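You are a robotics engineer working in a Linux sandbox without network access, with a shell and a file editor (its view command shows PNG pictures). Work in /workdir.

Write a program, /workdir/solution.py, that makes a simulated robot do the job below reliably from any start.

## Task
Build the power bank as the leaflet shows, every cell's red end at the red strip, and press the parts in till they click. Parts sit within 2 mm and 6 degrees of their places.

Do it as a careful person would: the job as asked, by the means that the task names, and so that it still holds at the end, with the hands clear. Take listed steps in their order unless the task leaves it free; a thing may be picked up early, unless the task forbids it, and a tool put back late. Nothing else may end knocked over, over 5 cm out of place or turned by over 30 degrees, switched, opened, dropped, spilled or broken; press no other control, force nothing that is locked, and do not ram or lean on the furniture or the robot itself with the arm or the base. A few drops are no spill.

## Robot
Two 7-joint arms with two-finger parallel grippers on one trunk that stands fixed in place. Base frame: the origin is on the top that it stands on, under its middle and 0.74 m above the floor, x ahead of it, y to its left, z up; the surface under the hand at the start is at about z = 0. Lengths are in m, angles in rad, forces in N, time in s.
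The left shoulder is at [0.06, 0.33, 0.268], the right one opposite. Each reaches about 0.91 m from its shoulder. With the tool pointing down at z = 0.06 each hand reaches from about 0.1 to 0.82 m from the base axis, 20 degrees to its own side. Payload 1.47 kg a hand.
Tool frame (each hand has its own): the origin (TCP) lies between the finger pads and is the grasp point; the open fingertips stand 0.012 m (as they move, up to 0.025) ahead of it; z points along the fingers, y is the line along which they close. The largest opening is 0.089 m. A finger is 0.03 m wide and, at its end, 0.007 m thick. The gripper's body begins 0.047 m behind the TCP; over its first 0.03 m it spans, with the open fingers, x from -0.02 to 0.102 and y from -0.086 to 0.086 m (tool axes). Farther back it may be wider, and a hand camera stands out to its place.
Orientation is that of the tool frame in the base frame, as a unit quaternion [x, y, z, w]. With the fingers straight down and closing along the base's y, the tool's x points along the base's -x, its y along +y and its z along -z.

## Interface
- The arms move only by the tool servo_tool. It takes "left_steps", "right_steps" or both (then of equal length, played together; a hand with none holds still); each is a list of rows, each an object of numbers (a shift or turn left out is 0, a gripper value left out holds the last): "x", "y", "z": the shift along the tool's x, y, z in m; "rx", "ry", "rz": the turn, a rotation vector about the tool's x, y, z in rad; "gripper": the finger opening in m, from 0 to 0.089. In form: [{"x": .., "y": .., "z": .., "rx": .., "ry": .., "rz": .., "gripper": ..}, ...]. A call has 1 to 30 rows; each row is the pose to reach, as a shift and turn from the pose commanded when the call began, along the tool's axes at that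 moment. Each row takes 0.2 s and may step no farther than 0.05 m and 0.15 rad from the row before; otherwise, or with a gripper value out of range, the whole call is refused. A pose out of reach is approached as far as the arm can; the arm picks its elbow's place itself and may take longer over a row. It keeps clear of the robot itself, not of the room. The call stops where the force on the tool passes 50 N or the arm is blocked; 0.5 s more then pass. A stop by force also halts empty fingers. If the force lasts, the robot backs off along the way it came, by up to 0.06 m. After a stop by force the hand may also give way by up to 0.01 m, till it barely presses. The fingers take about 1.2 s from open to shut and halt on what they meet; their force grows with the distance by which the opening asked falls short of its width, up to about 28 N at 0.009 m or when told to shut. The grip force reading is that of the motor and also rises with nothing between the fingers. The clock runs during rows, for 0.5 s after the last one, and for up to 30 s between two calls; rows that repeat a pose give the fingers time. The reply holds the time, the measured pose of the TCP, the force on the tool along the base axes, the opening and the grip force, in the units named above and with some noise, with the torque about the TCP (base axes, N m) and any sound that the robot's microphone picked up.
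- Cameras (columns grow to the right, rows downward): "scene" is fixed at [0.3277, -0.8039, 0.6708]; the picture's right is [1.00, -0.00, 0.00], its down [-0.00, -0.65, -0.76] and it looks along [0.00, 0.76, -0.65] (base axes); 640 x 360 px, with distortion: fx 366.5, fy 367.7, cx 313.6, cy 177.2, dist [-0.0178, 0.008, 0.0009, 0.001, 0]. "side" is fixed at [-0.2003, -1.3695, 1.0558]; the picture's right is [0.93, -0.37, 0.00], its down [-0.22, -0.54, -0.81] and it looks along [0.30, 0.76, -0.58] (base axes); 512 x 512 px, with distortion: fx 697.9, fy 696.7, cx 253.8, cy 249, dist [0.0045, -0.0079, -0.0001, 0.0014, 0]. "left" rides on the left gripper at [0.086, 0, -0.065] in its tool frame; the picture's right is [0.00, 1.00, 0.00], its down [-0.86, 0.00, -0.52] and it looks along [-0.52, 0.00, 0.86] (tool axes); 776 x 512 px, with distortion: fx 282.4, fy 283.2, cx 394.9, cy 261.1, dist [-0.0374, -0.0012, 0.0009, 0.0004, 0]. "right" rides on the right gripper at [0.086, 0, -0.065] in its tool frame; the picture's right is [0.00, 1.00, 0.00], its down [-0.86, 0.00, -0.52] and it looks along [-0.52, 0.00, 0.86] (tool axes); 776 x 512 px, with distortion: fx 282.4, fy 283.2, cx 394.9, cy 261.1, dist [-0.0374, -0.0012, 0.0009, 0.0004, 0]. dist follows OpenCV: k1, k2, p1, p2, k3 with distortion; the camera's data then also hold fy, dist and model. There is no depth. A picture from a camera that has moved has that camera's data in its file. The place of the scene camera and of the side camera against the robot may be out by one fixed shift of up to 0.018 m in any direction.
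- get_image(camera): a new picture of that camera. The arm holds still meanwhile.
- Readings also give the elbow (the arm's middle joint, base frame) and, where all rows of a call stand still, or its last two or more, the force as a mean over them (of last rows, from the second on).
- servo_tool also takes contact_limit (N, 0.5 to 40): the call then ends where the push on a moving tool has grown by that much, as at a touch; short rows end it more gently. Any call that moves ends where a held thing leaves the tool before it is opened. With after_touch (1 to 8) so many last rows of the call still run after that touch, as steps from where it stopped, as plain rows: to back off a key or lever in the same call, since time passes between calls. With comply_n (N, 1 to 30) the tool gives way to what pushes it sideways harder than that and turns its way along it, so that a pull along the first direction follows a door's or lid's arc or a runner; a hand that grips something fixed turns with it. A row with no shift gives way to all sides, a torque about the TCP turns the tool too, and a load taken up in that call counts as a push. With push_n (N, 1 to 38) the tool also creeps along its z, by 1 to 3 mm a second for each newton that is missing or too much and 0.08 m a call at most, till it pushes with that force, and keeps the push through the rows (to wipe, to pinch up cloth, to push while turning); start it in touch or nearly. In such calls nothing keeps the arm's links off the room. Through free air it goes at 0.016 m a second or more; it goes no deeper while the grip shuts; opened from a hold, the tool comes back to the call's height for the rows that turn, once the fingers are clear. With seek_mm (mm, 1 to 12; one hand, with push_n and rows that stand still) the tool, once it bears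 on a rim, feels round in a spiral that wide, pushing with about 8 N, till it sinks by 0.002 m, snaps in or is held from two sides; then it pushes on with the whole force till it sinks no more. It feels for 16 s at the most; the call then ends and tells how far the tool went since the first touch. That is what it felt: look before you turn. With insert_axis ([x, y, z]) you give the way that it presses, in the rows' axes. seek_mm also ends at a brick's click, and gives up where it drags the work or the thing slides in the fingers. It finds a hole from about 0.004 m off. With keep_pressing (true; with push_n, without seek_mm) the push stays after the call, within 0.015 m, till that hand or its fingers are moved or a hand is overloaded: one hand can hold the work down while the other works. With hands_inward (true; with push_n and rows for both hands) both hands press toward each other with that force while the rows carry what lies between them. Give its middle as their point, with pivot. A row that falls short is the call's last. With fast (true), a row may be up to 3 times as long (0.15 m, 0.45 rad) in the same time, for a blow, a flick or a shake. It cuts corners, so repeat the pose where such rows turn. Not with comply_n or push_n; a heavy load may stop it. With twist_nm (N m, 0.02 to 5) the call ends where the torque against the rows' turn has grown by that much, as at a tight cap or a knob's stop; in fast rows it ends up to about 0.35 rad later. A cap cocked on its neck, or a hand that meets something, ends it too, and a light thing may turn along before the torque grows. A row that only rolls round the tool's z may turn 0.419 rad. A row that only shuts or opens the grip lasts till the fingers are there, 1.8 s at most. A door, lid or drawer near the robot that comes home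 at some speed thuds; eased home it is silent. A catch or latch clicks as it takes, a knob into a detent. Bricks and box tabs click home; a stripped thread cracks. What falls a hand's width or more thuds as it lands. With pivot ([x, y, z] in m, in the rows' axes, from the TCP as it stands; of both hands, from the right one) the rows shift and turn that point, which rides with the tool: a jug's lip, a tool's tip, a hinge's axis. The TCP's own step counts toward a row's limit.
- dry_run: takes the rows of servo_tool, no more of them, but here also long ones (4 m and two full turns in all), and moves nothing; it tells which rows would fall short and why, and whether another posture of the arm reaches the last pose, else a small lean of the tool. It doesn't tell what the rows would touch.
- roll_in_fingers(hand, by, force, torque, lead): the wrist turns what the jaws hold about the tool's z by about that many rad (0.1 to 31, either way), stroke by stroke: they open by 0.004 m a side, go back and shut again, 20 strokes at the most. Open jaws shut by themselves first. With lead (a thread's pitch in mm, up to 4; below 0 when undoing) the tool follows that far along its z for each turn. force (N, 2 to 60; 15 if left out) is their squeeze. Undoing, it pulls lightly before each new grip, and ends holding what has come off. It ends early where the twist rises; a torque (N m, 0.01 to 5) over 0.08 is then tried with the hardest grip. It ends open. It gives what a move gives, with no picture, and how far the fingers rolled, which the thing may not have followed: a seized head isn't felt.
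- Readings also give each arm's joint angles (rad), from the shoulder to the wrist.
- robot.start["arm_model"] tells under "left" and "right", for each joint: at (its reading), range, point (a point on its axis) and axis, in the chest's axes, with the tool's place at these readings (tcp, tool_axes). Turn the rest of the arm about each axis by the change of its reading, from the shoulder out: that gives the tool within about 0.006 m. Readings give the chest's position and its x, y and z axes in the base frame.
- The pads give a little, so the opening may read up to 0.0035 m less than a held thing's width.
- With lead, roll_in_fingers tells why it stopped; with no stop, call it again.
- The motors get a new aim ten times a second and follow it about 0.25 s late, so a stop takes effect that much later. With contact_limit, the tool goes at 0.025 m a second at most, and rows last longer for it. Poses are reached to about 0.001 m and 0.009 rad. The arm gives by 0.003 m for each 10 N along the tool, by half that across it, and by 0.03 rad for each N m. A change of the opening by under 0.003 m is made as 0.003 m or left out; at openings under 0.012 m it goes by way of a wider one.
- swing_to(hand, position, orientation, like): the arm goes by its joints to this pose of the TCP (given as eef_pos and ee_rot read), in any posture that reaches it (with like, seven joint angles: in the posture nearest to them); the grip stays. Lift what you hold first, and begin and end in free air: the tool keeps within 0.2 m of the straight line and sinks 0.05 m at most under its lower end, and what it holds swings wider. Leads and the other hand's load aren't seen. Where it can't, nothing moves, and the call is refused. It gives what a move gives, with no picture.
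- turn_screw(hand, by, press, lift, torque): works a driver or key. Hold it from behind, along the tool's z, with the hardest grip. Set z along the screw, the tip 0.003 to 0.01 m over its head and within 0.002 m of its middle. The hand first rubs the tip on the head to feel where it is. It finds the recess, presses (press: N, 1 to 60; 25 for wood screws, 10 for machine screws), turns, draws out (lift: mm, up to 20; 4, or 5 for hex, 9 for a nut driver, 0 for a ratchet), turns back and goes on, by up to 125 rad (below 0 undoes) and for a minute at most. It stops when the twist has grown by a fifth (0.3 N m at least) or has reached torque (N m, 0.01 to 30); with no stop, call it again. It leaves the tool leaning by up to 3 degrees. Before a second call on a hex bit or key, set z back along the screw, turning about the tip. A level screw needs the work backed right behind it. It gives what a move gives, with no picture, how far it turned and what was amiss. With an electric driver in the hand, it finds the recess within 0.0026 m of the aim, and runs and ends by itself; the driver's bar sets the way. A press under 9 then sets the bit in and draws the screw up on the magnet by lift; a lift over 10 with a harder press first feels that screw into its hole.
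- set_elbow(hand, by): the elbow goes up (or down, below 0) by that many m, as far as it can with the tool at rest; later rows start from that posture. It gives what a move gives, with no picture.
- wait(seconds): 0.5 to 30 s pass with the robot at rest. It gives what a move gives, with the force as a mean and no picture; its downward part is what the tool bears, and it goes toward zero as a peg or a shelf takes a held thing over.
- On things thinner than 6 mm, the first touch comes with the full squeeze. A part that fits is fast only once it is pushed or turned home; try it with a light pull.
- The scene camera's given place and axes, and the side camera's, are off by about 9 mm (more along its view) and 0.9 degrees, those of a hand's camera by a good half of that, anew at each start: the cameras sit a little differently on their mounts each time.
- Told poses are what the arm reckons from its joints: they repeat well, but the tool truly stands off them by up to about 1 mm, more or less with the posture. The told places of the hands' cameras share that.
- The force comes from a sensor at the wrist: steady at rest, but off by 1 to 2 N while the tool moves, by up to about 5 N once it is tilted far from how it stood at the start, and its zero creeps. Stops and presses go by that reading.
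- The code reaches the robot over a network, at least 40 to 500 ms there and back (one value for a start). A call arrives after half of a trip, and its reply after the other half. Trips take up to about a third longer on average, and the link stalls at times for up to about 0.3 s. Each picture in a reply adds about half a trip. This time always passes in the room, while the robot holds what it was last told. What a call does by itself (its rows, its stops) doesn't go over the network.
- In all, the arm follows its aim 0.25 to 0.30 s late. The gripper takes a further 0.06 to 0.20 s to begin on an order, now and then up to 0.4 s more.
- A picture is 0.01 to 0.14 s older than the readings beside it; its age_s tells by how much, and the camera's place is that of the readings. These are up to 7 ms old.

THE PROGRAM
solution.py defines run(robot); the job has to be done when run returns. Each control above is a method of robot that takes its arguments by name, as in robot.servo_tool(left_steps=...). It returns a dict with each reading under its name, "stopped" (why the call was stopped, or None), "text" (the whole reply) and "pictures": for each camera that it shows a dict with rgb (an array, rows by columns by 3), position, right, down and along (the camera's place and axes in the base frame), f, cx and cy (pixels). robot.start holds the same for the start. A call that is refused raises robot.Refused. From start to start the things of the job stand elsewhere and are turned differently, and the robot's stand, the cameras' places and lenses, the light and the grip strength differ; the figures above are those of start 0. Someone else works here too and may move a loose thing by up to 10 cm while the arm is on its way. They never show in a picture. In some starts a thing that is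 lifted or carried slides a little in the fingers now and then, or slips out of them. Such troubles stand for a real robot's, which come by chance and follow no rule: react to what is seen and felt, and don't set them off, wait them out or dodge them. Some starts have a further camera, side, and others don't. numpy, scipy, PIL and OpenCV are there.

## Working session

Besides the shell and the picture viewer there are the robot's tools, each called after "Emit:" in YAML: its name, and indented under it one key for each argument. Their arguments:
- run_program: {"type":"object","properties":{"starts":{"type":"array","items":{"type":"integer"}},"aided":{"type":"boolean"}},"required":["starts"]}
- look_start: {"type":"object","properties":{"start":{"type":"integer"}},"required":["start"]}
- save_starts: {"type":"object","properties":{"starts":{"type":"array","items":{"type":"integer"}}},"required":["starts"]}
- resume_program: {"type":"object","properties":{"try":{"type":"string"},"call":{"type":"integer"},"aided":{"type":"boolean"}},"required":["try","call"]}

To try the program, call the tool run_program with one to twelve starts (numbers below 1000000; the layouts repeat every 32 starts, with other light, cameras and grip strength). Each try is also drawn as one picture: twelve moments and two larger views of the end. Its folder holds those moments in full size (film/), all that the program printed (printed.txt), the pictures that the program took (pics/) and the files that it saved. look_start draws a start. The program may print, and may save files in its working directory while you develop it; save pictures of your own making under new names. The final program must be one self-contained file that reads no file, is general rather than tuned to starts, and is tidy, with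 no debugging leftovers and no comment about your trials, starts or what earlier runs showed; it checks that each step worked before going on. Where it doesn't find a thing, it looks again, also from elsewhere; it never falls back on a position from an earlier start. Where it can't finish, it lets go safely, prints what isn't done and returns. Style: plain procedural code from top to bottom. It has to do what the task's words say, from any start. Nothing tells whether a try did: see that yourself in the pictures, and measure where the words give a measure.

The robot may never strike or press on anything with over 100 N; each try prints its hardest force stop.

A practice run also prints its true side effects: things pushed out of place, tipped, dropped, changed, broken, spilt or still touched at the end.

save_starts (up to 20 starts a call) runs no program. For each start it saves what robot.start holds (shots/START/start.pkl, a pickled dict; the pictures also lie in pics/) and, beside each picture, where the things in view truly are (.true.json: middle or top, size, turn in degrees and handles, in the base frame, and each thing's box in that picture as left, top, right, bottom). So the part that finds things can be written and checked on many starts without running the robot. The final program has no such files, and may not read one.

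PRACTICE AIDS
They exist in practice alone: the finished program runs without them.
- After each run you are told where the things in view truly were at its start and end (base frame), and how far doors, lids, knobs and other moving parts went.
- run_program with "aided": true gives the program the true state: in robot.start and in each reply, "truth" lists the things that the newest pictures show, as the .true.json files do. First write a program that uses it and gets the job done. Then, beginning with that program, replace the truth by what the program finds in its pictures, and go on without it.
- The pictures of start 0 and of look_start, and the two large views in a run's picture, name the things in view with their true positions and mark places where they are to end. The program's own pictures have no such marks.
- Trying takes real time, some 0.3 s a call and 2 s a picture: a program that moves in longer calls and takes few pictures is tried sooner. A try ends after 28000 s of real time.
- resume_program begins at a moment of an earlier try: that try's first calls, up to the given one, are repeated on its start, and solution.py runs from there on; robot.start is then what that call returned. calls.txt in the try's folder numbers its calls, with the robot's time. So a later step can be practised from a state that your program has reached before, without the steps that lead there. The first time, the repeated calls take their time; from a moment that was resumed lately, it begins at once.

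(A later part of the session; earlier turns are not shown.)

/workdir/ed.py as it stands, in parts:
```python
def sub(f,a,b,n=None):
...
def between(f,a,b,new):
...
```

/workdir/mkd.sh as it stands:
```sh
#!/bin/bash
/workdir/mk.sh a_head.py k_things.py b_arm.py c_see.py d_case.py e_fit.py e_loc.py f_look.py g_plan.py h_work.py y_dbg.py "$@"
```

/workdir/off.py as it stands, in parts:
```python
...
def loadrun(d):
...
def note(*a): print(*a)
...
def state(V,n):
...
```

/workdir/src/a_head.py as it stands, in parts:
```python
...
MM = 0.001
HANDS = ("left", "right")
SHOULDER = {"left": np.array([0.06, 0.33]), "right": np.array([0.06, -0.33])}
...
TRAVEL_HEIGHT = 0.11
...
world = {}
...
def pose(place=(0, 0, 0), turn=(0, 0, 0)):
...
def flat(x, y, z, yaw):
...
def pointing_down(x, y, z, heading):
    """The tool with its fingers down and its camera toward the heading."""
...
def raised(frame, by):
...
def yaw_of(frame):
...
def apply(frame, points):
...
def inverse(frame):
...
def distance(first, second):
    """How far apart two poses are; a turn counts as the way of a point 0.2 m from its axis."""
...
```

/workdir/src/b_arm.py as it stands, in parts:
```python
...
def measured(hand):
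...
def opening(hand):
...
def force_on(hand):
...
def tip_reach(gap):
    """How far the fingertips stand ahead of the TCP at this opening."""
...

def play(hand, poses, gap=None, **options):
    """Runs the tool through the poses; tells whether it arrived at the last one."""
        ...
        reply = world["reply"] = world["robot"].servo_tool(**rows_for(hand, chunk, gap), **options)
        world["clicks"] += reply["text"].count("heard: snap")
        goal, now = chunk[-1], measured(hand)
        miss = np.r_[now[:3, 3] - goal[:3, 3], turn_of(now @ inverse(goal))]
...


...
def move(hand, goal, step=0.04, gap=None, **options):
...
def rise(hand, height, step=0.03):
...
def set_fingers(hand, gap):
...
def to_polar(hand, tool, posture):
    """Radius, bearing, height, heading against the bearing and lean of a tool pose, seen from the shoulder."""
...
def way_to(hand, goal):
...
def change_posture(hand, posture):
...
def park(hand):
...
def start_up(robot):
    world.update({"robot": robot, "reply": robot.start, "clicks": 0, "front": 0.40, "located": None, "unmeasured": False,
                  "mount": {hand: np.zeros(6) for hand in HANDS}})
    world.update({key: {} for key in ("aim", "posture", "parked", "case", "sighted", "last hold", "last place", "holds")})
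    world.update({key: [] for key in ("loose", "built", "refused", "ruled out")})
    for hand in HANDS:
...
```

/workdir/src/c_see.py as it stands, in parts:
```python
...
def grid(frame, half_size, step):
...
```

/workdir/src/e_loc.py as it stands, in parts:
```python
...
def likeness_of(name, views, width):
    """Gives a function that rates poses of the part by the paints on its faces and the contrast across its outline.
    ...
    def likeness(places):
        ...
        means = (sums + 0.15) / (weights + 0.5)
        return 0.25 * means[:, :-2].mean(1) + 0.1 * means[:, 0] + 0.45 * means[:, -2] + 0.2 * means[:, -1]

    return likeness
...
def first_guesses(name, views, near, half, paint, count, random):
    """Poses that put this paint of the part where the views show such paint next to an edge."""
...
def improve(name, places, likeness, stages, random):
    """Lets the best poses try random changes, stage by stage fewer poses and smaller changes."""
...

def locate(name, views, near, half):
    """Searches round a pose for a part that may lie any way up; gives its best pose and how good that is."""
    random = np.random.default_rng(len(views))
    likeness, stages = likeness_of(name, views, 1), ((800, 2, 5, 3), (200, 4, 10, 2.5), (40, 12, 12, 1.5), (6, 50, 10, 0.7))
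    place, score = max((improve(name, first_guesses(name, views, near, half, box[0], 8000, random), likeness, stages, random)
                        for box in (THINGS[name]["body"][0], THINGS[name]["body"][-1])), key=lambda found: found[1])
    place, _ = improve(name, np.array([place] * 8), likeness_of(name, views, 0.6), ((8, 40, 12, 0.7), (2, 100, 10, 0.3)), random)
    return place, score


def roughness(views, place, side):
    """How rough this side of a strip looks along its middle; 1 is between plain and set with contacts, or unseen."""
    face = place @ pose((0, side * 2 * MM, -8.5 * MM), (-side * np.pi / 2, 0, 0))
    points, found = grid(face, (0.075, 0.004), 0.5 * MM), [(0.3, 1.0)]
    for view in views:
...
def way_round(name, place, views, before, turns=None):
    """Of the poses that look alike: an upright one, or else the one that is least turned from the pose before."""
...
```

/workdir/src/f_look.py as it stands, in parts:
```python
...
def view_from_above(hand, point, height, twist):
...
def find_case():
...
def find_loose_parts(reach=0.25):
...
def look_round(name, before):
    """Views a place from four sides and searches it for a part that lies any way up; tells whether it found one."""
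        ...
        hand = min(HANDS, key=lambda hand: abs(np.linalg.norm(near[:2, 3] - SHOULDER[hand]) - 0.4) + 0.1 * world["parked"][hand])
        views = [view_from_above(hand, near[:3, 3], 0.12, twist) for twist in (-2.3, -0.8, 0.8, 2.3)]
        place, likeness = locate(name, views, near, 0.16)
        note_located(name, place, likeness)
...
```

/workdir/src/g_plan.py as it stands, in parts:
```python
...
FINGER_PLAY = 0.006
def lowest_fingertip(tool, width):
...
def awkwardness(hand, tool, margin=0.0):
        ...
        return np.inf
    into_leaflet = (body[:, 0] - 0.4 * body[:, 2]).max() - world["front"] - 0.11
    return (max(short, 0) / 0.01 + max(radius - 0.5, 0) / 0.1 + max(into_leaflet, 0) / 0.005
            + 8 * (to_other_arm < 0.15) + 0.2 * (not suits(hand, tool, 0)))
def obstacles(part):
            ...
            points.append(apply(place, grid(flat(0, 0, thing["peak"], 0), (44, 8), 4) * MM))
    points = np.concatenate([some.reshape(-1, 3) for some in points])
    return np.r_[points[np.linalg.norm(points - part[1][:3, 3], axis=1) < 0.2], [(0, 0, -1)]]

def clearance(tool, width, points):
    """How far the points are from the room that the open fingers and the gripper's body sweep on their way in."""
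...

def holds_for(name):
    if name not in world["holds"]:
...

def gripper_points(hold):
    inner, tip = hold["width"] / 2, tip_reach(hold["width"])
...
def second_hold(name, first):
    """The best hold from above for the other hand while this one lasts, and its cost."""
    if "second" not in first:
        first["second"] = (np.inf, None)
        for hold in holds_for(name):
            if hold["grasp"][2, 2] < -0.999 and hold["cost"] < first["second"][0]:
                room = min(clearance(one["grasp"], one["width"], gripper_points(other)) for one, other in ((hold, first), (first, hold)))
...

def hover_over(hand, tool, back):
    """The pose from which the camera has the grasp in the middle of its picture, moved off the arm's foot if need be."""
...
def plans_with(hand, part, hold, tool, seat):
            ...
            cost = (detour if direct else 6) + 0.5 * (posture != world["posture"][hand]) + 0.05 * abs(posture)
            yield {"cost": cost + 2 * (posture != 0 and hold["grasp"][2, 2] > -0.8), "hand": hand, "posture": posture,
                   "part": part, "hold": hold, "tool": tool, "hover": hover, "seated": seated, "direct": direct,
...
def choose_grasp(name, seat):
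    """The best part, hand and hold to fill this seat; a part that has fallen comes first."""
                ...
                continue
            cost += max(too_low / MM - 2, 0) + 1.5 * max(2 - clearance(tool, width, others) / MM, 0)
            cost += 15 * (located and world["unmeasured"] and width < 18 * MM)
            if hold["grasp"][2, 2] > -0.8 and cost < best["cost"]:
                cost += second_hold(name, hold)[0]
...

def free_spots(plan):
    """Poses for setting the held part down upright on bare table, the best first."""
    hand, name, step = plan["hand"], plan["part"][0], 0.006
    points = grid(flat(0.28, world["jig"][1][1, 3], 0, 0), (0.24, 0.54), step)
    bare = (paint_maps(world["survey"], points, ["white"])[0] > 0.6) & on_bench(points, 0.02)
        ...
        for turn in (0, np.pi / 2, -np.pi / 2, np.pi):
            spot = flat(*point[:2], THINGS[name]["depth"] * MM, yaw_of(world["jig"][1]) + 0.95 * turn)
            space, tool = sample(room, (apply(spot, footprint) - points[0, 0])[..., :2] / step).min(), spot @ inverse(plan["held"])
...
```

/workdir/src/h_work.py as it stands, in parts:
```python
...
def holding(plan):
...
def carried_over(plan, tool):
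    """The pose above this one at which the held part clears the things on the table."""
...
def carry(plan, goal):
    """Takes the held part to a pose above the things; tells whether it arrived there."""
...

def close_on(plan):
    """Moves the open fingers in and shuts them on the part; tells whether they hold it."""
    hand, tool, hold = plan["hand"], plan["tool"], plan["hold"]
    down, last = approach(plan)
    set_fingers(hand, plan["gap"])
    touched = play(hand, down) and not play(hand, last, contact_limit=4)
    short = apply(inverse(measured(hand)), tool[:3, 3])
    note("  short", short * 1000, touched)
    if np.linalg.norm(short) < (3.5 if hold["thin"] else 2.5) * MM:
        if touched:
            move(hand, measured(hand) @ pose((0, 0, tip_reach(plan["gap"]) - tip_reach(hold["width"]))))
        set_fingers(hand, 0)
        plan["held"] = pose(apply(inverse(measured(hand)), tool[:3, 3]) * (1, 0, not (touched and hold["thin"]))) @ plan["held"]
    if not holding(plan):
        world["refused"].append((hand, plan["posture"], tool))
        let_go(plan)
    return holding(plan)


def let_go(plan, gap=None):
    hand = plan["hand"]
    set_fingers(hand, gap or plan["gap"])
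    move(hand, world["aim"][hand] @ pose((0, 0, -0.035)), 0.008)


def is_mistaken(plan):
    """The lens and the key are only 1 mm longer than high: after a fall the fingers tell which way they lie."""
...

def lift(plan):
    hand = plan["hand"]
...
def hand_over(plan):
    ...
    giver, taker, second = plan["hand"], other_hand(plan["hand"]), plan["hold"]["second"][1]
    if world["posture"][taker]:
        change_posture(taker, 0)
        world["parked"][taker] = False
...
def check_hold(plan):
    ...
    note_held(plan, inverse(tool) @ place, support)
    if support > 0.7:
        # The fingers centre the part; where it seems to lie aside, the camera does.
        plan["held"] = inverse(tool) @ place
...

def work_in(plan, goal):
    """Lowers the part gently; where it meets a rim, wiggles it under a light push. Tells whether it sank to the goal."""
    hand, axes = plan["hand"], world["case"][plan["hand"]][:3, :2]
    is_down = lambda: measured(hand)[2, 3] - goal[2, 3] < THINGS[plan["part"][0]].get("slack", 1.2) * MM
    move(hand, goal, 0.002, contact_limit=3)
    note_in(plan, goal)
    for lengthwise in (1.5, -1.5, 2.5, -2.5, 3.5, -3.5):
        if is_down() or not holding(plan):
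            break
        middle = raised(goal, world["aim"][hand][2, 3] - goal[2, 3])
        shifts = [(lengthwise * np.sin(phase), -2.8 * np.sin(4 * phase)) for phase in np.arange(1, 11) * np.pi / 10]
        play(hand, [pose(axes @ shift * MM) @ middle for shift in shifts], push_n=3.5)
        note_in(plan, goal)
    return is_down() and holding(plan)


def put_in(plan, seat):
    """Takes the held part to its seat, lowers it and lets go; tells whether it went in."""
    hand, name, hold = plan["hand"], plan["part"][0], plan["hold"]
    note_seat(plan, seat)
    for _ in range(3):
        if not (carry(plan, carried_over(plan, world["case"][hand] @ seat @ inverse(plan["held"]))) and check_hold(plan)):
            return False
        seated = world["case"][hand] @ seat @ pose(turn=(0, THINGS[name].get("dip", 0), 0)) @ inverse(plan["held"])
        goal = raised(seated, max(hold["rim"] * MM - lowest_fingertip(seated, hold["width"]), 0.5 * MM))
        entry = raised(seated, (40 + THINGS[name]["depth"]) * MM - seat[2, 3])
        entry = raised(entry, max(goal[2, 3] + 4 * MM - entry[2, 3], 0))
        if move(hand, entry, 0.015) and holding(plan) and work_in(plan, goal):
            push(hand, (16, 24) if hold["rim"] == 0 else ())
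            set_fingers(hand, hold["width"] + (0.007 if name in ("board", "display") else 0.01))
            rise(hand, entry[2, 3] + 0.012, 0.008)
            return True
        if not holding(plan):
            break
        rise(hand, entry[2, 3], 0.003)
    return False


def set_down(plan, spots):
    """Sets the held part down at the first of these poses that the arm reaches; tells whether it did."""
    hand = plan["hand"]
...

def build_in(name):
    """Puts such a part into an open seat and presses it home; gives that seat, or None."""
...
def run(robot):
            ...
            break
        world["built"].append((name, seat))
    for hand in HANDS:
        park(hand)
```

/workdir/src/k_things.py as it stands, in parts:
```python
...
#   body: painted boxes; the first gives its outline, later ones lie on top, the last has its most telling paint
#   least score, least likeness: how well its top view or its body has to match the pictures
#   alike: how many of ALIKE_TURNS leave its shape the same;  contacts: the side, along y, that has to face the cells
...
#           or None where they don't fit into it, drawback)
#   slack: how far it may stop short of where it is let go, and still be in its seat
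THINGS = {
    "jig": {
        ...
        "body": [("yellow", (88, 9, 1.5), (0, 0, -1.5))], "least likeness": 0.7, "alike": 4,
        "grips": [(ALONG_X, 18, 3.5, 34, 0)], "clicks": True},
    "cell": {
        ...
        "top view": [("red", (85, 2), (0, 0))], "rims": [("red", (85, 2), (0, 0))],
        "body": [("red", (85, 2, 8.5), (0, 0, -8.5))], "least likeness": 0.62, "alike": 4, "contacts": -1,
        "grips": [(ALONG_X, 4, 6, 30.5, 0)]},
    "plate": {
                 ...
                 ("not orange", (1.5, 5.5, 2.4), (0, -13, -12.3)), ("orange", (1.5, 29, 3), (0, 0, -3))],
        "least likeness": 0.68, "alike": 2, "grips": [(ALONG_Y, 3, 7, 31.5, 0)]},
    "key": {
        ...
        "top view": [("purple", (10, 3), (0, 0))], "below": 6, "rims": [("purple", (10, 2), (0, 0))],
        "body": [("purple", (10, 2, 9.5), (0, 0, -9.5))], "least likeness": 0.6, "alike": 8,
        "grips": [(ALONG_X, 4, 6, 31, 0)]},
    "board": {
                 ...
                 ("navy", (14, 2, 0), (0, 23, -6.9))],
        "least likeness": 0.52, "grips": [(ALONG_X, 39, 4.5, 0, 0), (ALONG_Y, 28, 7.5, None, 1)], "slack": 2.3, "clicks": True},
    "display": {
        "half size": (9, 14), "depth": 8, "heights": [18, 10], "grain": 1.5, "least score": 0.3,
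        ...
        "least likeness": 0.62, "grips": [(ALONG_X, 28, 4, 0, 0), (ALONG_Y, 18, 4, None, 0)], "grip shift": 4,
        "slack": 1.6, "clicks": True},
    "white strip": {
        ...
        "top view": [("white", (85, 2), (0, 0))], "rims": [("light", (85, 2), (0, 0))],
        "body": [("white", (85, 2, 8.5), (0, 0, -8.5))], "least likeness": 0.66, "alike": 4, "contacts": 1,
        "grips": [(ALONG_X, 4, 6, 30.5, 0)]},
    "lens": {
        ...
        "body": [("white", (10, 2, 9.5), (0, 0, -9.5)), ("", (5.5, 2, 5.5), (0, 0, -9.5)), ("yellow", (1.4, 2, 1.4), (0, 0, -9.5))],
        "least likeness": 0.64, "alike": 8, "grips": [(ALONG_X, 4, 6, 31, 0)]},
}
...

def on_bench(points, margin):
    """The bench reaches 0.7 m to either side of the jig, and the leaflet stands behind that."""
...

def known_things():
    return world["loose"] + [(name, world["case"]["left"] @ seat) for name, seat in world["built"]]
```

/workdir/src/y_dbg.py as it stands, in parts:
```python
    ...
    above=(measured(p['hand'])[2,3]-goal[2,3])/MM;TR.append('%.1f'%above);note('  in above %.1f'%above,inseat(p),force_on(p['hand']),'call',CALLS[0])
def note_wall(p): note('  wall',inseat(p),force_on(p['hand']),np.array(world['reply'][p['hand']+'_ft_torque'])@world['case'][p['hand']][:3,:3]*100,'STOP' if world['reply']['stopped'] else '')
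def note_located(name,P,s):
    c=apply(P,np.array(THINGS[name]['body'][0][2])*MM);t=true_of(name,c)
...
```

```bash
cd /workdir; ls; ls runs 2>/dev/null | tail -3; grep -rhoE "heard:[^|]*" --include=log.txt . | sort | uniq -c | sort -rn | head -20
```

```text
__pycache__
ba.py
ba2.py
ba3.py
ba7.pkl
body.py
cellpath.py
col.py
drops.pkl
e1.py
e2.py
e7.pkl
ed.py
faces.py
faces2.py
geo.py
geo2.py
geo3.py
kin.py
kin0.py
kin2.py
lay.py
lib0.py
lib1.py
located.pkl
mk.sh
mkd.sh
mkdrops.py
mkres.py
mont.py
mos.py
off.py
pics
rect.py
rel.pkl
rel.py
runs
sd.py
shots
show.py
slot.py
solution.py
src
src_v1
st.py
start0
sw.py
t1.py
t10.py
t11.py
t12.py
t2.py
t3.py
t4.py
t5.py
t6.py
t7.py
t8.py
t9.py
tf.py
tl.py
tla.sh
tp.py
tq.py
truth.py
undef.py
v
vis.py
036_start28
036_start31
036_start4
     28 heard: snap
      7 heard: thud None
      3 heard: snap q -0.2 -0.3 0.3 3.0 0.2 0.5 1.5
      3 heard: snap q -0.1 0.6 1.1 2.2 2.4 -0.8 -0.1
      2 heard: snap q 0.2 0.8 1.0 1.9 2.3 -1.0 0.0
      2 heard: snap q 0.2 -0.0 0.6 2.6 0.0 0.5 -2.4
      2 heard: snap q 0.0 0.2 0.8 2.4 -0.3 0.6 1.1
      2 heard: snap q -2.1 0.4 2.3 2.9 -0.6 0.6 0.7
      2 heard: snap q -0.5 0.5 1.2 2.4 2.4 -0.7 -0.3
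      2 heard: snap q -0.1 0.7 1.1 2.1 -0.8 0.9 -1.6
      2 heard: snap q -0.1 0.5 1.0 2.2 2.5 -0.7 -0.2
      2 heard: pop 
      1 heard: thud, thud q 0.9 -0.5 0.1 2.8 0.1 0.9 2.1
      1 heard: thud, thud None
      1 heard: thud q 0.3 0.5 0.6 1.8 -0.4 0.9 2.6
      1 heard: thud q -1.9 0.1 2.4 2.5 3.1 -0.7 -1.1
      1 heard: thud q -0.7 -0.8 1.0 2.9 0.0 0.9 0.1
      1 heard: thud q -0.3 -0.4 -0.3 2.8 0.4 1.1 -2.3
      1 heard: thud q -0.2 -0.5 0.7 3.1 -0.3 -0.1 2.4
      1 heard: thud q -0.1 -0.3 0.5 2.7 0.2 0.7 1.8
```

```bash
cd /workdir; cp -r src src_v2; cat > e2.py <<'EOF'
from ed import *
# things
sub('k_things.py','''"alike": 4, "contacts": -1,
        "grips": [(ALONG_X, 4, 6, 30.5, 0)]},''','''"alike": 4, "contacts": -1,
        "grips": [(ALONG_X, 4, 6, 30.5, 0)], "holder": ((5, 5.5), (83, 0), 10), "dip": 0.02},''')
sub('k_things.py','''"alike": 4, "contacts": 1,
        "grips": [(ALONG_X, 4, 6, 30.5, 0)]},''','''"alike": 4, "contacts": 1,
        "grips": [(ALONG_X, 4, 6, 30.5, 0)], "holder": ((5, 5.5), (83, 0), 10), "dip": 0.02},''')
sub('k_things.py','''"grips": [(ALONG_X, 18, 3.5, 34, 0)], "clicks": True},''','''"grips": [(ALONG_X, 18, 3.5, 34, 0)], "holder": ((65, 6), (0, 0), 14), "clicks": True},''')
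sub('k_things.py','''"grips": [(ALONG_Y, 3, 7, 31.5, 0)]},''','''"grips": [(ALONG_Y, 3, 7, 31.5, 0)], "holder": ((5.5, 4), (0, 28), 10)},''')
sub('k_things.py','''"least likeness": 0.6, "alike": 8,
        "grips": [(ALONG_X, 4, 6, 31, 0)]},''','''"least likeness": 0.6, "alike": 8,
        "grips": [(ALONG_X, 4, 6, 31, 0)], "holder": ((4, 5.5), (9.5, 0), 10)},''')
sub('k_things.py','''(ALONG_Y, 28, 7.5, None, 1)], "slack": 2.3, "clicks": True},''','''(ALONG_Y, 28, 7.5, None, 1)],
        "holder": ((10, 20.5), (0, 0), 14), "slack": 2.3, "clicks": True},''')
sub('k_things.py','''        "slack": 1.6, "clicks": True},''','''        "holder": ((6, 10), (0, 0), 10), "slack": 1.6, "clicks": True},''')
sub('k_things.py','''"least likeness": 0.64, "alike": 8, "grips": [(ALONG_X, 4, 6, 31, 0)]},''','''"least likeness": 0.66, "telling": 0.35, "alike": 8,
        "grips": [(ALONG_X, 4, 6, 31, 0)], "holder": ((4, 5.5), (9.5, 0), 10)},''')
sub('k_things.py','''#   slack: how far''','''#   holder: (half size, centre, top) of the stand that it comes on, alike on both sides
#   dip: how much it is tipped on its way in, so that one end finds its slot first
#   slack: how far''')
sub('k_things.py','''least score, least likeness: how well its top view or its body has to match the pictures''','''least score, least likeness: how well its top view or its body has to match;  telling: extra weight of that paint''')
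between('k_things.py','def on_bench','def known_things','''def to_leaflet(points):
    """How far the points are in front of where the leaflet may stand."""
    aside = np.abs(points[..., 1] - world["jig"][1][1, 3])
    return world["front"] + np.interp(aside, (0.15, 0.35), (0.085, 0.2)) - points[..., 0]


def on_bench(points, margin):
    return (np.abs(points[..., 1] - world["jig"][1][1, 3]) < 0.7 - margin) & (to_leaflet(points) > margin - 0.02)


''')
# sounds
sub('b_arm.py','''        world["clicks"] += reply["text"].count("heard: snap")
''','''        listen(reply["text"])
''')
sub('b_arm.py','''def play(hand''','''def listen(text):
    """Counts the clicks of the part at hand, and the parts built in earlier that pop out again."""
    for sound in text.partition("heard:")[2].split("\\n")[0].split(","):
        if "snap" in sound:
            world["clicks"] += 1
        elif "pop" in sound and world["clicks"]:
            world["clicks"] -= 1
        elif "pop" in sound:
            world["popped"] += 1


def play(hand''')
sub('b_arm.py','''"clicks": 0, "front": 0.40, "located": None, "unmeasured": False,
                  "mount"''','''"clicks": 0, "popped": 0, "front": 0.40, "located": None,
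                  "mount"''')
sub('b_arm.py','''"last place", "holds")})
    world.update({key: [] for key in ("loose", "built", "refused", "ruled out")})''','''"last place", "holds", "holders")})
    world.update({key: [] for key in ("loose", "built", "ruled out")})''')
# locate
sub('e_loc.py','''        return 0.25 * means[:, :-2].mean(1) + 0.1 * means[:, 0] + 0.45 * means[:, -2] + 0.2 * means[:, -1]
''','''        telling = THINGS[name].get("telling", 0) * (means[:, -3] - 0.3)
        return 0.25 * means[:, :-2].mean(1) + 0.1 * means[:, 0] + 0.45 * means[:, -2] + 0.2 * means[:, -1] + telling
''')
between('e_loc.py','def locate','def roughness','''def locate(name, views, near, half):
    """Searches round a pose for a part that may lie any way up; gives its best pose and how good that is."""
    random, likeness = np.random.default_rng(len(views)), likeness_of(name, views, 1)
    doubt = lambda poses: 0.5 * np.linalg.norm(poses[..., :2, 3] - near[:2, 3], axis=-1)
    stages, found = ((800, 2, 5, 3), (200, 4, 10, 2.5), (40, 12, 12, 1.5), (6, 50, 10, 0.7)), []
    for paint, _, _ in (THINGS[name]["body"][0], THINGS[name]["body"][-1]):
        guesses = np.r_[first_guesses(name, views, near, half, paint, 8000, random), [near] * 10]
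        found.append(improve(name, guesses, lambda poses: likeness(poses) - doubt(poses), stages, random))
    place, score = max(found, key=lambda one: one[1])
    place, _ = improve(name, np.array([place] * 8), likeness_of(name, views, 0.6), ((8, 40, 12, 0.7), (2, 100, 10, 0.3)), random)
    return place, score + doubt(place)


''')
sub('f_look.py','''        views = [view_from_above(hand, near[:3, 3], 0.12, twist) for twist in (-2.3, -0.8, 0.8, 2.3)]
''','''        bearing = to_polar(hand, near, 0)[1]
        views = [view_from_above(hand, apply(flat(*near[:3, 3], bearing + twist), (0.04, 0, 0)), 0.12, twist)
                 for twist in (-2.3, -0.8, 0.8, 2.3)]
''')
sub('f_look.py','''        bearing = to_polar(hand, near, 0)[1]
''','''        bearing = np.arctan2(*(near[:2, 3] - SHOULDER[hand])[::-1])
''')
# planning
sub('g_plan.py','''    into_leaflet = (body[:, 0] - 0.4 * body[:, 2]).max() - world["front"] - 0.11
''','''    into_leaflet = -(to_leaflet(body) + 0.4 * body[:, 2]).min()
''')
sub('g_plan.py','''    points = np.concatenate([some.reshape(-1, 3) for some in points])
''','''    for name, place in world["holders"].items():
        half, centre, top = THINGS[name]["holder"]
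        points += [apply(place, grid(flat(*np.multiply(centre, side), top, 0), half, 2) * MM) for side in (-1, 1)]
    points = np.concatenate([some.reshape(-1, 3) for some in points])
''')
sub('g_plan.py','''def holds_for(name):''','''def level_holds(name, place):
    """Grips from straight above for a part that leans on something."""
    half, holds = np.array([*THINGS[name]["half size"], THINGS[name]["depth"] / 2]) * MM, []
    points = box_corners(name, place)
    for across in np.flatnonzero((np.abs(place[2, :3]) < 0.3) & (half < 0.03)):
        width, heading = 2 * half[across], np.arctan2(place[1, across], place[0, across])
        for flip, slide, bite in itertools.product((-1, 1), (0, -8, 8, -14, 14), (9, 6, 3.5)):
            tips = pointing_down(*points[:, :2].mean(0), points[:, 2].max() - bite * MM, heading + flip * np.pi / 2)
            lean = np.cross(tips[:3, 1], place[:3, across]) * np.sign(tips[:3, 1] @ place[:3, across])
            tool = tips @ pose(turn=lean @ tips[:3, :3]) @ pose((slide * MM, 0, -tip_reach(width)))
            holds.append({"cost": 11 + abs(slide) / 8 - bite / 4, "grasp": inverse(place) @ tool, "spin": 0, "width": width,
                          "rim": None, "thin": False, "second": (9, None)})
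    return holds


def holds_for(name):''')
sub('g_plan.py','''        first["second"] = (np.inf, None)
''','''        first["second"] = (9, None)
''')
sub('g_plan.py','''    """The best hold from above for the other hand while this one lasts, and its cost."""''','''    """The cost of the best hold from above for the other hand while this one lasts, and that hold or None."""''')
sub('g_plan.py','''def hover_over''','''def misses_like(tool):
    """How often the fingers have failed to get a hold just like this."""
    tips = apply(tool, (0, 0, 0.025))
    return sum(np.linalg.norm(tips - apply(other, (0, 0, 0.025))) < 5 * MM and abs(tool[:3, 1] @ other[:3, 1]) > 0.9
               for other in world["missed"])


def hover_over''')
sub('g_plan.py','''        for hold in holds_for(name):
            cost, width = hold["cost"] + 20''','''        leaning = np.abs(place[2, :3]).max() < 0.97 and name not in ("cell", "cover")
        for hold in sorted(holds_for(name) + (level_holds(name, place) if leaning else []), key=lambda hold: hold["cost"]):
            cost, width = hold["cost"] + 20''')
sub('g_plan.py','''            cost += max(too_low / MM - 2, 0) + 1.5 * max(2 - clearance(tool, width, others) / MM, 0)
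''','''            room = clearance(tool, width, others) / MM
            cost += max(too_low / MM - 2, 0) + 1.5 * max(2 - room, 0) + 3 * max(-room, 0) + 8 * misses_like(tool)
''')
sub('g_plan.py','''def free_spots(plan):
    """Poses for setting the held part down upright on bare table, the best first."""
    hand, name, step = plan["hand"], plan["part"][0], 0.006
''','''def free_spots(plan, attitude):
    """Poses for setting the held part down on bare table, the same way up as this one, the best first."""
    hand, name, step = plan["hand"], plan["part"][0], 0.006
    resting = pose((*-attitude[:2, 3], -box_corners(name, attitude)[:, 2].min())) @ attitude
''')
sub('g_plan.py','''flat(*point[:2], THINGS[name]["depth"] * MM, yaw_of(world["jig"][1]) + 0.95 * turn)''','''flat(*point[:2], 0, 0.95 * turn) @ resting''')
# handling
between('h_work.py','def close_on','def let_go','''def close_on(plan):
    """Moves the open fingers in and shuts them on the part; tells whether they hold it."""
    hand, tool, hold = plan["hand"], plan["tool"], plan["hold"]
    down, last = approach(plan)
    set_fingers(hand, plan["gap"])
    arrived = play(hand, down)
    touched = arrived and not play(hand, last, contact_limit=4)
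    if arrived and hold["thin"] and not touched:
        move(hand, tool)
    short = apply(inverse(measured(hand)), tool[:3, 3])
    note("  short", short * 1000, touched)
    if np.linalg.norm(short) < (3.5 if hold["thin"] else 2.5) * MM:
        if touched:
            move(hand, measured(hand) @ pose((0, 0, tip_reach(plan["gap"]) - tip_reach(hold["width"]))))
        set_fingers(hand, 0)
        plan["held"] = pose(apply(inverse(measured(hand)), tool[:3, 3]) * (1, 0, not (touched and hold["thin"]))) @ plan["held"]
    if not holding(plan):
        note("  MISSED op %.1f" % (opening(hand) / MM))
        world["missed"].append(tool)
        let_go(plan)
    return holding(plan)


''')
between('h_work.py','def is_mistaken','def lift','''def only_measured(plan):
    """The lens and the key are only 1 mm longer than high: after a fall the fingers tell which way they lie."""
    name, width, place = plan["part"][0], plan["hold"]["width"], measured(plan["hand"]) @ plan["held"]
    if not world["unmeasured"] or width < 18 * MM:
        return False
    world["unmeasured"] = False
    note("  measured", "%.2f" % (opening(plan["hand"]) / MM), "for", width)
    if (opening(plan["hand"]) > 19.45 * MM) != (width > 19.5 * MM):
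        place = way_round(name, place, [], world["last place"][name], ALIKE_TURNS[4:])
    elif not upright(place):
        return False
    world["located"] = (name, place)
    world["loose"].append(world["located"])
    let_go(plan)
    return True


''')
sub('h_work.py','''    if world["posture"][taker]:
        change_posture(taker, 0)''','''    if second is None:
        return False
    if world["posture"][taker]:
        change_posture(taker, 0)''')
sub('h_work.py','''    if support > 0.7:
        # The''','''    if support > (0.7 if distance(place, guess) < 4 * MM else 0.85):
        # The''')
sub('h_work.py','''0.7 if distance(place, guess) < 4 * MM else 0.85''','''0.7 if np.linalg.norm(place[:3, 3] - guess[:3, 3]) < 2 * MM else 0.85''')
between('h_work.py','def work_in','def set_down','''def work_in(plan, goal):
    """Lowers the part gently; where it meets a rim, wiggles it under a light push. Gives how far it stays too high."""
    hand, axes, free = plan["hand"], world["case"][plan["hand"]][:3, :2], force_on(plan["hand"])
    proud = lambda: measured(hand)[2, 3] - goal[2, 3] - THINGS[plan["part"][0]].get("slack", 1.2) * MM
    move(hand, goal, 0.002, contact_limit=3)
    note_in(plan, goal)
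    for lengthwise, across in ((1.5, -2.8), (-1.5, 2.8), (2.5, -2.8), (-2.5, 2.8), (3.5, -2.8), (-3.5, 2.8)):
        if proud() < 0 or not holding(plan):
            break
        shifts = [(lengthwise * np.sin(phase), across * np.sin(4 * phase)) for phase in np.arange(1, 11) * np.pi / 10]
        play(hand, [pose(axes @ shift * MM) @ world["aim"][hand] for shift in shifts], push_n=3.5)
        note_in(plan, goal)
        sideways = (force_on(hand) - free) * (1, 1, 0)
        if np.linalg.norm(sideways) > 2.5:
            move(hand, pose(np.clip(sideways, -12, 12) * 0.15 * MM) @ world["aim"][hand])
    return proud()


def put_in(plan, seat):
    """Takes the held part to its seat, lowers it and lets go; tells whether it went in."""
    hand, name, hold = plan["hand"], plan["part"][0], plan["hold"]
    note_seat(plan, seat)
    for offset in (0, 3, -3):
        if not (carry(plan, carried_over(plan, world["case"][hand] @ seat @ inverse(plan["held"]))) and check_hold(plan)):
            return False
        tipped = seat @ pose(turn=(0, THINGS[name].get("dip", 0), 0))
        seated = world["case"][hand] @ tipped @ inverse(plan["held"]) @ pose((offset * MM, 0, 0))
        goal = raised(seated, max(hold["rim"] * MM - lowest_fingertip(seated, hold["width"]), 0.5 * MM))
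        entry = raised(seated, (40 + THINGS[name]["depth"]) * MM - seat[2, 3])
        entry = raised(entry, max(goal[2, 3] + 4 * MM - entry[2, 3], 0))
        proud = work_in(plan, goal) if move(hand, entry, 0.015) and holding(plan) else np.inf
        if not holding(plan):
            break
        push(hand, (16, 24) if hold["rim"] == 0 and proud < 1.5 * MM else ())
        if proud < 0 or world["clicks"]:
            set_fingers(hand, hold["width"] + (0.007 if name in ("board", "display") else 0.01))
            rise(hand, entry[2, 3] + 0.012, 0.008)
            return True
        rise(hand, entry[2, 3], 0.003)
    return False


''')
between('h_work.py','def build_in','def run','''def put_aside(plan, from_above):
    """Sets down what is between the fingers, upright if it is held from above; tells whether it stands so."""
    hand = plan["hand"]
    if not holding(plan):
        plan.update(hold=dict(plan["hold"], width=opening(hand)), gap=min(opening(hand) + 2 * FINGER_PLAY, 0.089))
        from_above = False
    attitude = world["jig"][1] if from_above else measured(hand) @ plan["held"]
    placed = set_down(plan, free_spots(plan, attitude)[:40:4])
    if holding(plan):
        world["refused"].append((hand, plan["posture"], plan["tool"]))
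        set_down(plan, [plan["part"][1]])
    return placed and from_above


def build_in(name):
    """Puts such a part into an open seat and presses it home; gives that seat, or None."""
    world.update({"clicks": 0, "unmeasured": False, "refused": [], "missed": [], "ruled out": []})
    for _ in range(12):
        seat = open_seats(name)[0]
        plan = prepare(name, seat)
        if plan is None:
            return None
        forget(plan["part"])
        if "holder" in THINGS[name] and plan["part"] is not world["located"]:
            world["holders"].setdefault(name, flat(*plan["part"][1][:2, 3], 0, yaw_of(plan["part"][1])))
        gripped, placed = close_on(plan), False
        if gripped and only_measured(plan):
            continue
        from_above = gripped and lift(plan) and (plan["hold"]["grasp"][2, 2] < -0.8 or hand_over(plan))
        before = None if gripped else plan["part"][1]
        if from_above and plan["direct"] and put_in(plan, seat):
            if world["clicks"] or press_home(plan["hand"], name, seat):
                return seat
            before = world["case"][plan["hand"]] @ seat
        elif gripped and opening(plan["hand"]) > 1.5 * MM:
            placed = put_aside(plan, from_above)
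            if holding(plan):
                return None
        if before is None:
            before = world["last hold"][plan["hand"]] @ plan["held"]
        note("  look round", "placed" if placed else "LOST", before[:3, 3] * 1000)
        rise(plan["hand"], TRAVEL_HEIGHT)
        if look_round(name, before):
            world["unmeasured"] &= not (placed and upright(world["located"][1]))
            seat = seat_under(*world["located"])
            if seat is not None and (world["clicks"] or press_home(plan["hand"], name, seat)):
                world["loose"].pop()
                return seat
    return None


def press_again():
    """Presses the parts built in so far, the last first, till all that were heard to pop out have clicked again."""
    for name, seat in world["built"][::-1]:
        if world["popped"] and THINGS[name].get("clicks"):
            world["clicks"] = 0
            clicked = press_home(min(HANDS, key=world["parked"].get), name, seat)
            world["popped"] -= clicked


''')
sub('h_work.py','''        world["built"].append((name, seat))
''','''        world["built"].append((name, seat))
        press_again()
''')
EOF
python3 e2.py && ./mkd.sh && python3 undef.py; cat src/t_x.py; cat off.py
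```

```text
1728 ../solution.py
unused ['run', 'note_wall']
class Cap(Exception): pass
_play=play
def play(*a,**k):
    if world['reply']['clock']>CAP[0]: raise Cap()
    return _play(*a,**k)
CAP=[1050];RNG=[None]
_put=put_in
def put_in(plan,seat):
    hand,name,hold=plan['hand'],plan['part'][0],plan['hold'];SEAT[0]=seat
    if not (carry(plan, carried_over(plan, world["case"][hand] @ seat @ inverse(plan["held"]))) and check_hold(plan)): return False
    for n in range(5):
        e=RNG[0].uniform(-1,1,3)*((1.5,.9,.006) if name in('white strip','cover','bar') else (1.4,1.4,.015))
        seated=world['case'][hand]@seat@flat(e[0]*MM,e[1]*MM,0,e[2])@inverse(plan['held'])
        goal = raised(seated, max(hold["rim"] * MM - lowest_fingertip(seated, hold["width"]), 0.5 * MM))
        entry = raised(seated, (40 + THINGS[name]["depth"]) * MM - seat[2, 3])
        entry = raised(entry, max(goal[2, 3] + 4 * MM - entry[2, 3], 0))
        if not(move(hand,entry,.015) and holding(plan)): return False
        F0=force_on(hand);TR.clear();ok=work_in(plan,goal)
        note('TRIAL',name,'|',e*(1,1,57),'ok',ok,' '.join(TR),'clicks',world['clicks'])
        if not holding(plan): return False
        if world['clicks']:
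            set_fingers(hand,hold['width']+.007);rise(hand,entry[2,3]+.012,.008);return True
        F=force_on(hand)-F0
        move(hand,pose((F[0]*.15*MM,F[1]*.15*MM,0))@world['aim'][hand])
        rise(hand,entry[2,3],.004)
    return _put(plan,seat)
def run(robot):
    start_up(robot);find_case();find_loose_parts()
    RNG[0]=np.random.default_rng(int(abs(world['case']['left'][0,3])*1e7)%100000)
    try:
        for name in ('board','display','plate','lens','key','white strip','bar','cover'):
            seat=build_in(name)
            note('RESULT',name,seat is not None,'call',CALLS[0])
            if seat is not None: world['built'].append((name,seat))
            elif any(1.5*MM<opening(h)<.05 for h in HANDS) and False: break
    except Cap: note('CAP')
import glob,json,re,os,sys,time,pickle
for f in ('a_head','k_things','b_arm','c_see','d_case','e_fit','e_loc','f_look','g_plan','h_work'):
    if os.path.exists(f'/workdir/src/{f}.py'): exec(open(f'/workdir/src/{f}.py').read())
from mont import mont
from truth import truth
np.set_printoptions(precision=1,suppress=True,linewidth=220)
NOM=np.eye(4);_a=np.radians(31.0)
def load(f,gap=.0888):
    p=json.load(open(f[:-4]+'.json'));hand='left' if 'left' in os.path.basename(f) else 'right'
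    told=np.eye(4);told[:3]=np.column_stack([p[k] for k in ('right','down','along','position')])
    return dict(hand=hand,rgb=cv2.imread(f)[:,:,::-1].copy(),told=told,tool=told@inverse(NOM),gap=gap,focal=np.array([p['f'],p['fy']]),centre=np.array([p['cx'],p['cy']]),dist=np.array(p['dist'],float),file=f)
_s=pickle.load(open('/workdir/shots/7/start.pkl','rb'));_p=_s['pictures']['right']
_t=np.eye(4);_t[:3]=np.column_stack([_p[k] for k in ('right','down','along','position')])
NOM=inverse(pose(_s['right_eef_pos'],Rotation.from_quat(_s['right_ee_rot']).as_rotvec()))@_t
def pics(d): return [f for f in sorted(glob.glob(d+'/pics/*t.png')) if '000_' not in f]
def bgr(v): return np.ascontiguousarray(v['rgb'][...,::-1])
NAMES={'red c':'red strip','white c':'white strip','blue':'board','charge':'display','orange':'plate','white t':'lens','purple':'key','green':'cell','yellow':'bar'}
def tposes(T):
    out=[]
    for t in T or []:
        n=[v for k,v in NAMES.items() if t['name'].startswith(k)]
        if n: out.append((n[0],flat(*t['centre'][:2],t['centre'][2] if n[0]=='cell' else THINGS[n[0]]['heights'][0]*MM,np.radians(t['yaw']))))
    return out
def loadrun(d):
    V=pickle.load(open(d+'/views.pkl','rb'));F=pics(d)
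    for v,f in zip(V,F): v['rgb']=cv2.imread(f)[:,:,::-1].copy();v['file']=f
    V=V[:len(F)]
    world['mount']={h:np.zeros(6) for h in HANDS}
    world['table colour']={h:table_colour([v for v in V[:8] if v['hand']==h]) for h in HANDS}
    for v in V: world['mount'][v['hand']]=v['mount']
    if d in DATA:
        if not os.path.exists(d+'/cal.pkl'):
            jig=find('jig',V[:8],(.28,0),(.2,.5))[0];C={}
            for h in HANDS:
                W=[v for v in V[8:18] if v['hand']==h]
                c=max((fit_case(W[0],fit_case(W[0],flat(*jig[:2,3],0,yaw_of(jig)+t),.014)[0],.003) for t in (0,np.pi)),key=lambda f:len(f[1]))[0]
                C[h]=calibrate(h,[(v,*fit_case(v,c,.003)[1:]) for v in W],c)
            pickle.dump((world['mount'],C),open(d+'/cal.pkl','wb'))
        world['mount'],world['case']=pickle.load(open(d+'/cal.pkl','rb'))
    return V
DATA=['runs/018_start26']+sorted(glob.glob('runs/019_*'))
def crop(v,P,half=50,k=3,gain=150):
    u=project(v,P[:3,3]).round().astype(int);i=np.clip(colours_of(v)*gain,0,255).astype(np.uint8)[...,::-1]
    i=cv2.copyMakeBorder(i,700,700,700,700,0)[700+u[1]-half:700+u[1]+half,700+u[0]-half:700+u[0]+half]
    return cv2.resize(i,None,fx=k,fy=k,interpolation=cv2.INTER_CUBIC),lambda p:(p-u+half+.5)*k-.5
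LAST={}
def note_fit(name,seen,targets,P): LAST.update(seen=seen,targets=targets,P=P)
def drawfit(i,half=60,k=3,centre=None):
    v,_,_,pts,ac=LAST['seen'][i];t,sharp=LAST['targets'][i];P=LAST['P']
    im,f=crop(v,P if centre is None else centre,half,k);im=np.ascontiguousarray(im);px=project(v,apply(P,pts));e=t-(px*ac).sum(1)
    for p,a,ee,s in zip(px,ac,e,sharp):
        cv2.circle(im,tuple((f(p)*16).astype(int)),20,(0,255,0) if s and abs(ee)<1.3 else (0,0,255),-1,cv2.LINE_AA,4)
    return im
SC=[]
def note_score(n,s,P): SC.append(s)
def drop(e):
    world['table colour']=e['tc'];world['mount']=e['mount'];v=e['views'][0];world['case']=v['case'];world['jig']=('jig',raised(v['case'][v['hand']],.013));world['loose']=list(v['loose']);world['built']=[];world['front']=world['jig'][1][0,3]+.08
    return [dict(v,rgb=cv2.imread(v['file'])[:,:,::-1].copy()) for v in e['views']]
def note(*a): print(*a)
def note_located(*a): pass
def note_close(*a): pass
def state(V,n):
    v=V[n];world.update(case=dict(v['case']),loose=list(v['loose']),built=list(v['built']),located=None,unmeasured=False,refused=[],holds=world.get('holds',{}))
    world['jig']=('jig',raised(v['case']['left'],.013));world['front']=world['jig'][1][0,3]+.08;world['survey']=V[:8]
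    world['aim']={h:v['tool'] for h in HANDS};world['posture']={h:0 for h in HANDS};world['parked']={h:False for h in HANDS}
```

```bash
cd /workdir; cat > e2.py <<'EOF'
from ed import *
between('h_work.py','def put_aside','def build_in','''def put_aside(plan):
    """Sets down what is between the fingers, upright if it is held from above; tells whether it stands so."""
    hand, standing = plan["hand"], holding(plan) and from_above(plan["hold"])
    if not holding(plan):
        plan.update(hold=dict(plan["hold"], width=opening(hand)), gap=min(opening(hand) + 2 * FINGER_PLAY, 0.089))
    placed = set_down(plan, free_spots(plan, world["jig"][1] if from_above(plan["hold"]) else plan["part"][1])[:40:4])
    if holding(plan):
        world["refused"].append((hand, plan["posture"], plan["tool"]))
        set_down(plan, [plan["part"][1]])
    return placed and standing


''')
sub('h_work.py','''        from_above = gripped and lift(plan) and (plan["hold"]["grasp"][2, 2] < -0.8 or hand_over(plan))''','''        ready = gripped and lift(plan) and (from_above(plan["hold"]) or hand_over(plan))''')
sub('h_work.py','if from_above and plan["direct"]','if ready and plan["direct"]')
sub('h_work.py','put_aside(plan, from_above)','put_aside(plan)')
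sub('g_plan.py','hold["grasp"][2, 2] > -0.8), "hand"','not from_above(hold)), "hand"')
sub('g_plan.py','if hold["grasp"][2, 2] > -0.8 and','if not from_above(hold) and')
sub('g_plan.py','def gripper_points','''def from_above(hold):
    return hold["grasp"][2, 2] < -0.8


def gripper_points''')
sub('y_dbg.py',"def note_wall(p): note('  wall',inseat(p),force_on(p['hand']),np.array(world['reply'][p['hand']+'_ft_torque'])@world['case'][p['hand']][:3,:3]*100,'STOP' if world['reply']['stopped'] else '')\n","")
EOF
python3 e2.py && ./mkd.sh && python3 undef.py; sed -i "s/refused=\[\],holds/refused=[],missed=[],holders={},holds/" off.py; grep -n -A3 "located lens" runs/036_start20/notes.txt | head -20; cat t12.py | head -30
```

```text
1729 ../solution.py
unused ['run']
91:  located lens s0.91 [ 274.3 -547.8   10.6] yaw -89 tilt 66 ('true', array([ 274., -548.,   10.]), -88.0, 115) view 40
92-plan lens None
93:  located lens s0.91 [ 274.4 -547.9   10.9] yaw 91 tilt 66 ('true', array([ 274., -548.,   10.]), -88.0, 115) view 52
94-plan lens None
95-plan lens call 330 t578 right cost 22.6 w4 p0  [ 452.  -695.7   23. ] r536 tw-2.3 lean -0.21 0.18
96-  case 7 [-0.  -0.5  0.2  0.2] view 64
--
100:  located lens s0.83 [ 275.2 -548.1   11.1] yaw -177 tilt 94 ('true', array([ 274., -548.,   10.]), -88.0, 115) view 67
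101:  located lens s0.91 [ 274.  -547.8   11.3] yaw -178 tilt 88 ('true', array([ 274., -548.,   10.]), -88.0, 115) view 71
102-plan lens None
103-plan lens None
104-RESULT lens False call 391
from off import *
V=loadrun('runs/036_start25')
def rect(v,P,half,z,step=.25*MM):
    pts=grid(flat(*P[:2,3],z*MM,yaw_of(P)),np.array(half)*MM,step);im=sample(colours_of(v),project(v,pts))
    im=np.ascontiguousarray(np.clip(im**.8*170,0,255).astype(np.uint8)[::-1,:,::-1])
    for k in range(-12,13):
        cv2.line(im,(im.shape[1]//2+k*40,0),(im.shape[1]//2+k*40,6),(0,0,255));cv2.line(im,(0,im.shape[0]//2+k*40),(6,im.shape[0]//2+k*40),(0,0,255))
    return im
ims=[rect(V[71],flat(.340,-.545,0,np.radians(-97)),(110,22),14)]
V=loadrun('runs/028_start7');P=flat(.456,.271,0,np.radians(-90))
c=sorted((np.linalg.norm(camera_of(v)[:2,3]-P[:2,3]),i) for i,v in enumerate(V) if v['tag']=='cell')
ims+=[rect(V[i],P,(110,35),10) for _,i in c[:1]]
cv2.imwrite('v/m1.png',np.vstack(ims))
```

```bash
cd /workdir; export OMP_NUM_THREADS=1; cat > t12.py <<'EOF'
from off import *
V=loadrun('runs/036_start20')
for n in (40,52,67,71):
    state(V,n);views=V[n:n+4];t=time.time()
    near=flat(.27,-.54,.06,np.radians(-90))
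    P,s=locate('lens',views,near,.16);P=way_round('lens',P,views,near)
    print(n,'%.2f'%s,apply(P,(0,0,-.0095))*1000,np.round(P[2,:3],2),time.time()-t)
    world['located']=('lens',P);world['loose']=[p for p in world['loose'] if p[0]!='lens']+[world['located']];world['unmeasured']=True
    world['holders']={'lens':flat(.272,-.535,0,np.radians(-90))}
    t=time.time();p=choose_grasp('lens',open_seats('lens')[0]);print(time.time()-t,p and (p['cost'],p['hold']['cost'],p['hold']['width'],np.round(p['tool'][:3,2],2),p['hold']['grasp'][2,2],apply(p['tool'],(0,0,.025))*1000,p['hold'].get('second',[0])[0]))
    if p: print(len(free_spots(p,p['part'][1])),time.time()-t)
EOF
python3 t12.py; grep -n "plan lens" runs/036_start20/notes.txt | head -3
```

```text
40 1.11 [ 274.3 -547.8   10.7] [ 0.1 -0.9  0.4] 3.5208704471588135
0.308093786239624 (np.float64(24.790863437230897), np.float64(6.525), np.float64(0.02), array([ 0.4, -0.1, -0.9]), np.float64(0.0), array([ 293.7, -546.8,   18.6]), 9)
321 0.6009006500244141
52 1.11 [ 274.4 -547.9   10.8] [ 0.1 -0.9  0.4] 3.691241979598999
0.04710078239440918 (np.float64(24.870023228156327), np.float64(6.525), np.float64(0.02), array([ 0.4, -0.1, -0.9]), np.float64(0.0), array([ 293.8, -546.7,   18.9]), 9)
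321 0.33382081985473633
67 1.00 [ 275.  -549.    11.5] [ 0.1 -0.9  0.4] 3.702197551727295
0.3304569721221924 (np.float64(23.65959324012047), np.float64(6.5375), np.float64(0.019), array([ 0.4, -0.1, -0.9]), np.float64(0.0), array([ 275.4, -570.5,   15.1]), 9)
519 0.6662139892578125
71 1.08 [ 274.  -547.8   11.1] [ 0.  -0.9  0.5] 3.855102300643921
0.05021786689758301 (np.float64(25.00183843731302), np.float64(6.525), np.float64(0.02), array([ 0.5, -0. , -0.9]), np.float64(0.0), array([ 292.7, -546.3,   20.6]), 9)
319 0.3548457622528076
83:plan lens call 233 t405 right cost 21.5 w4 p-1  [ 282.5 -550.2   23. ] r313 tw2.4 lean 0.00 0.00
85:plan lens call 238 t421 right cost 20.8 w4 p-1  [ 282.5 -550.2   23. ] r313 tw2.4 lean 0.00 0.00
87:plan lens call 245 t429 right cost 20.4 w4 p-1  [ 282.3 -550.    22.7] r313 tw2.3 lean 0.00 0.00
```

```bash
cd /workdir; cat > src/t_drop.py <<'EOF'
class Cap(Exception): pass
_play=play;CAP=[1900]
def play(*a,**k):
    if world['reply']['clock']>CAP[0]: raise Cap()
    return _play(*a,**k)
_carry=carry;DROP=[0];RNG=[None];TILT=[0.3]
def carry(plan,goal):
    if not DROP[0]: return _carry(plan,goal)
    DROP[0]-=1;hand=plan['hand'];rng=RNG[0];name=plan['part'][0]
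    rise(hand, carried_over(plan, world["aim"][hand])[2, 3], 0.02)
    way=way_to(hand,goal);u=rng.uniform(-.4,1.7);k=int(np.clip(u,0,1)*len(way));play(hand,way[:k])
    if name not in('cover','bar','cell') and rng.random()<TILT[0]:
        ax=np.array([1.,0,0]) if rng.random()<.8 else np.array([0,1.,0])
        move(hand,raised(world['aim'][hand],.01)@pose(turn=ax*rng.choice([-1,1])*rng.uniform(.3,.6)*(.3 if ax[1] and 'strip' in name else 1)))
    at=measured(hand);set_fingers(hand,plan['gap']+.01);rise(hand,.13);set_fingers(hand,0)
    move(hand,pointing_down(*world['aim'][hand][:3,3],yaw_of(world['aim'][hand])))
    world['last hold'][hand]=at;note('DROPPED',name,'u %.1f'%u,at[:3,3]*1000)
    return False
def droptest(robot):
    start_up(robot);find_case();find_loose_parts()
    rng=RNG[0]=np.random.default_rng(int(abs(world['case']['left'][0,3])*1e7)%100000)
    A=rng.random()<.55;note('TEST','A' if A else 'B');CAP[0]=1600
    for name,_ in STEPS:
        if A and name in('cell','bar','cover') or not A and name in('board','display','plate','lens','key'): continue
        DROP[0]=int(rng.random()<(.7 if A else .4 if name=='cell' else .2 if 'strip' in name else .9))
        seat=build_in(name)
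        note('RESULT',name,seat is not None,'call',CALLS[0],'t%.0f'%world['reply']['clock'])
        if seat is None:
            print('Not done',name)
            for h in HANDS:
                if opening(h)<.07: set_fingers(h,.08)
        else: world['built'].append((name,seat))
    for h in HANDS: park(h)
_run=run
def run(robot):
    try: (droptest if robot.start.get('truth') else _run)(robot)
    except Cap: note('CAP');print('CAP')
EOF
./mkd.sh t_drop.py; python3 undef.py
```

```text
1766 ../solution.py
unused []
```

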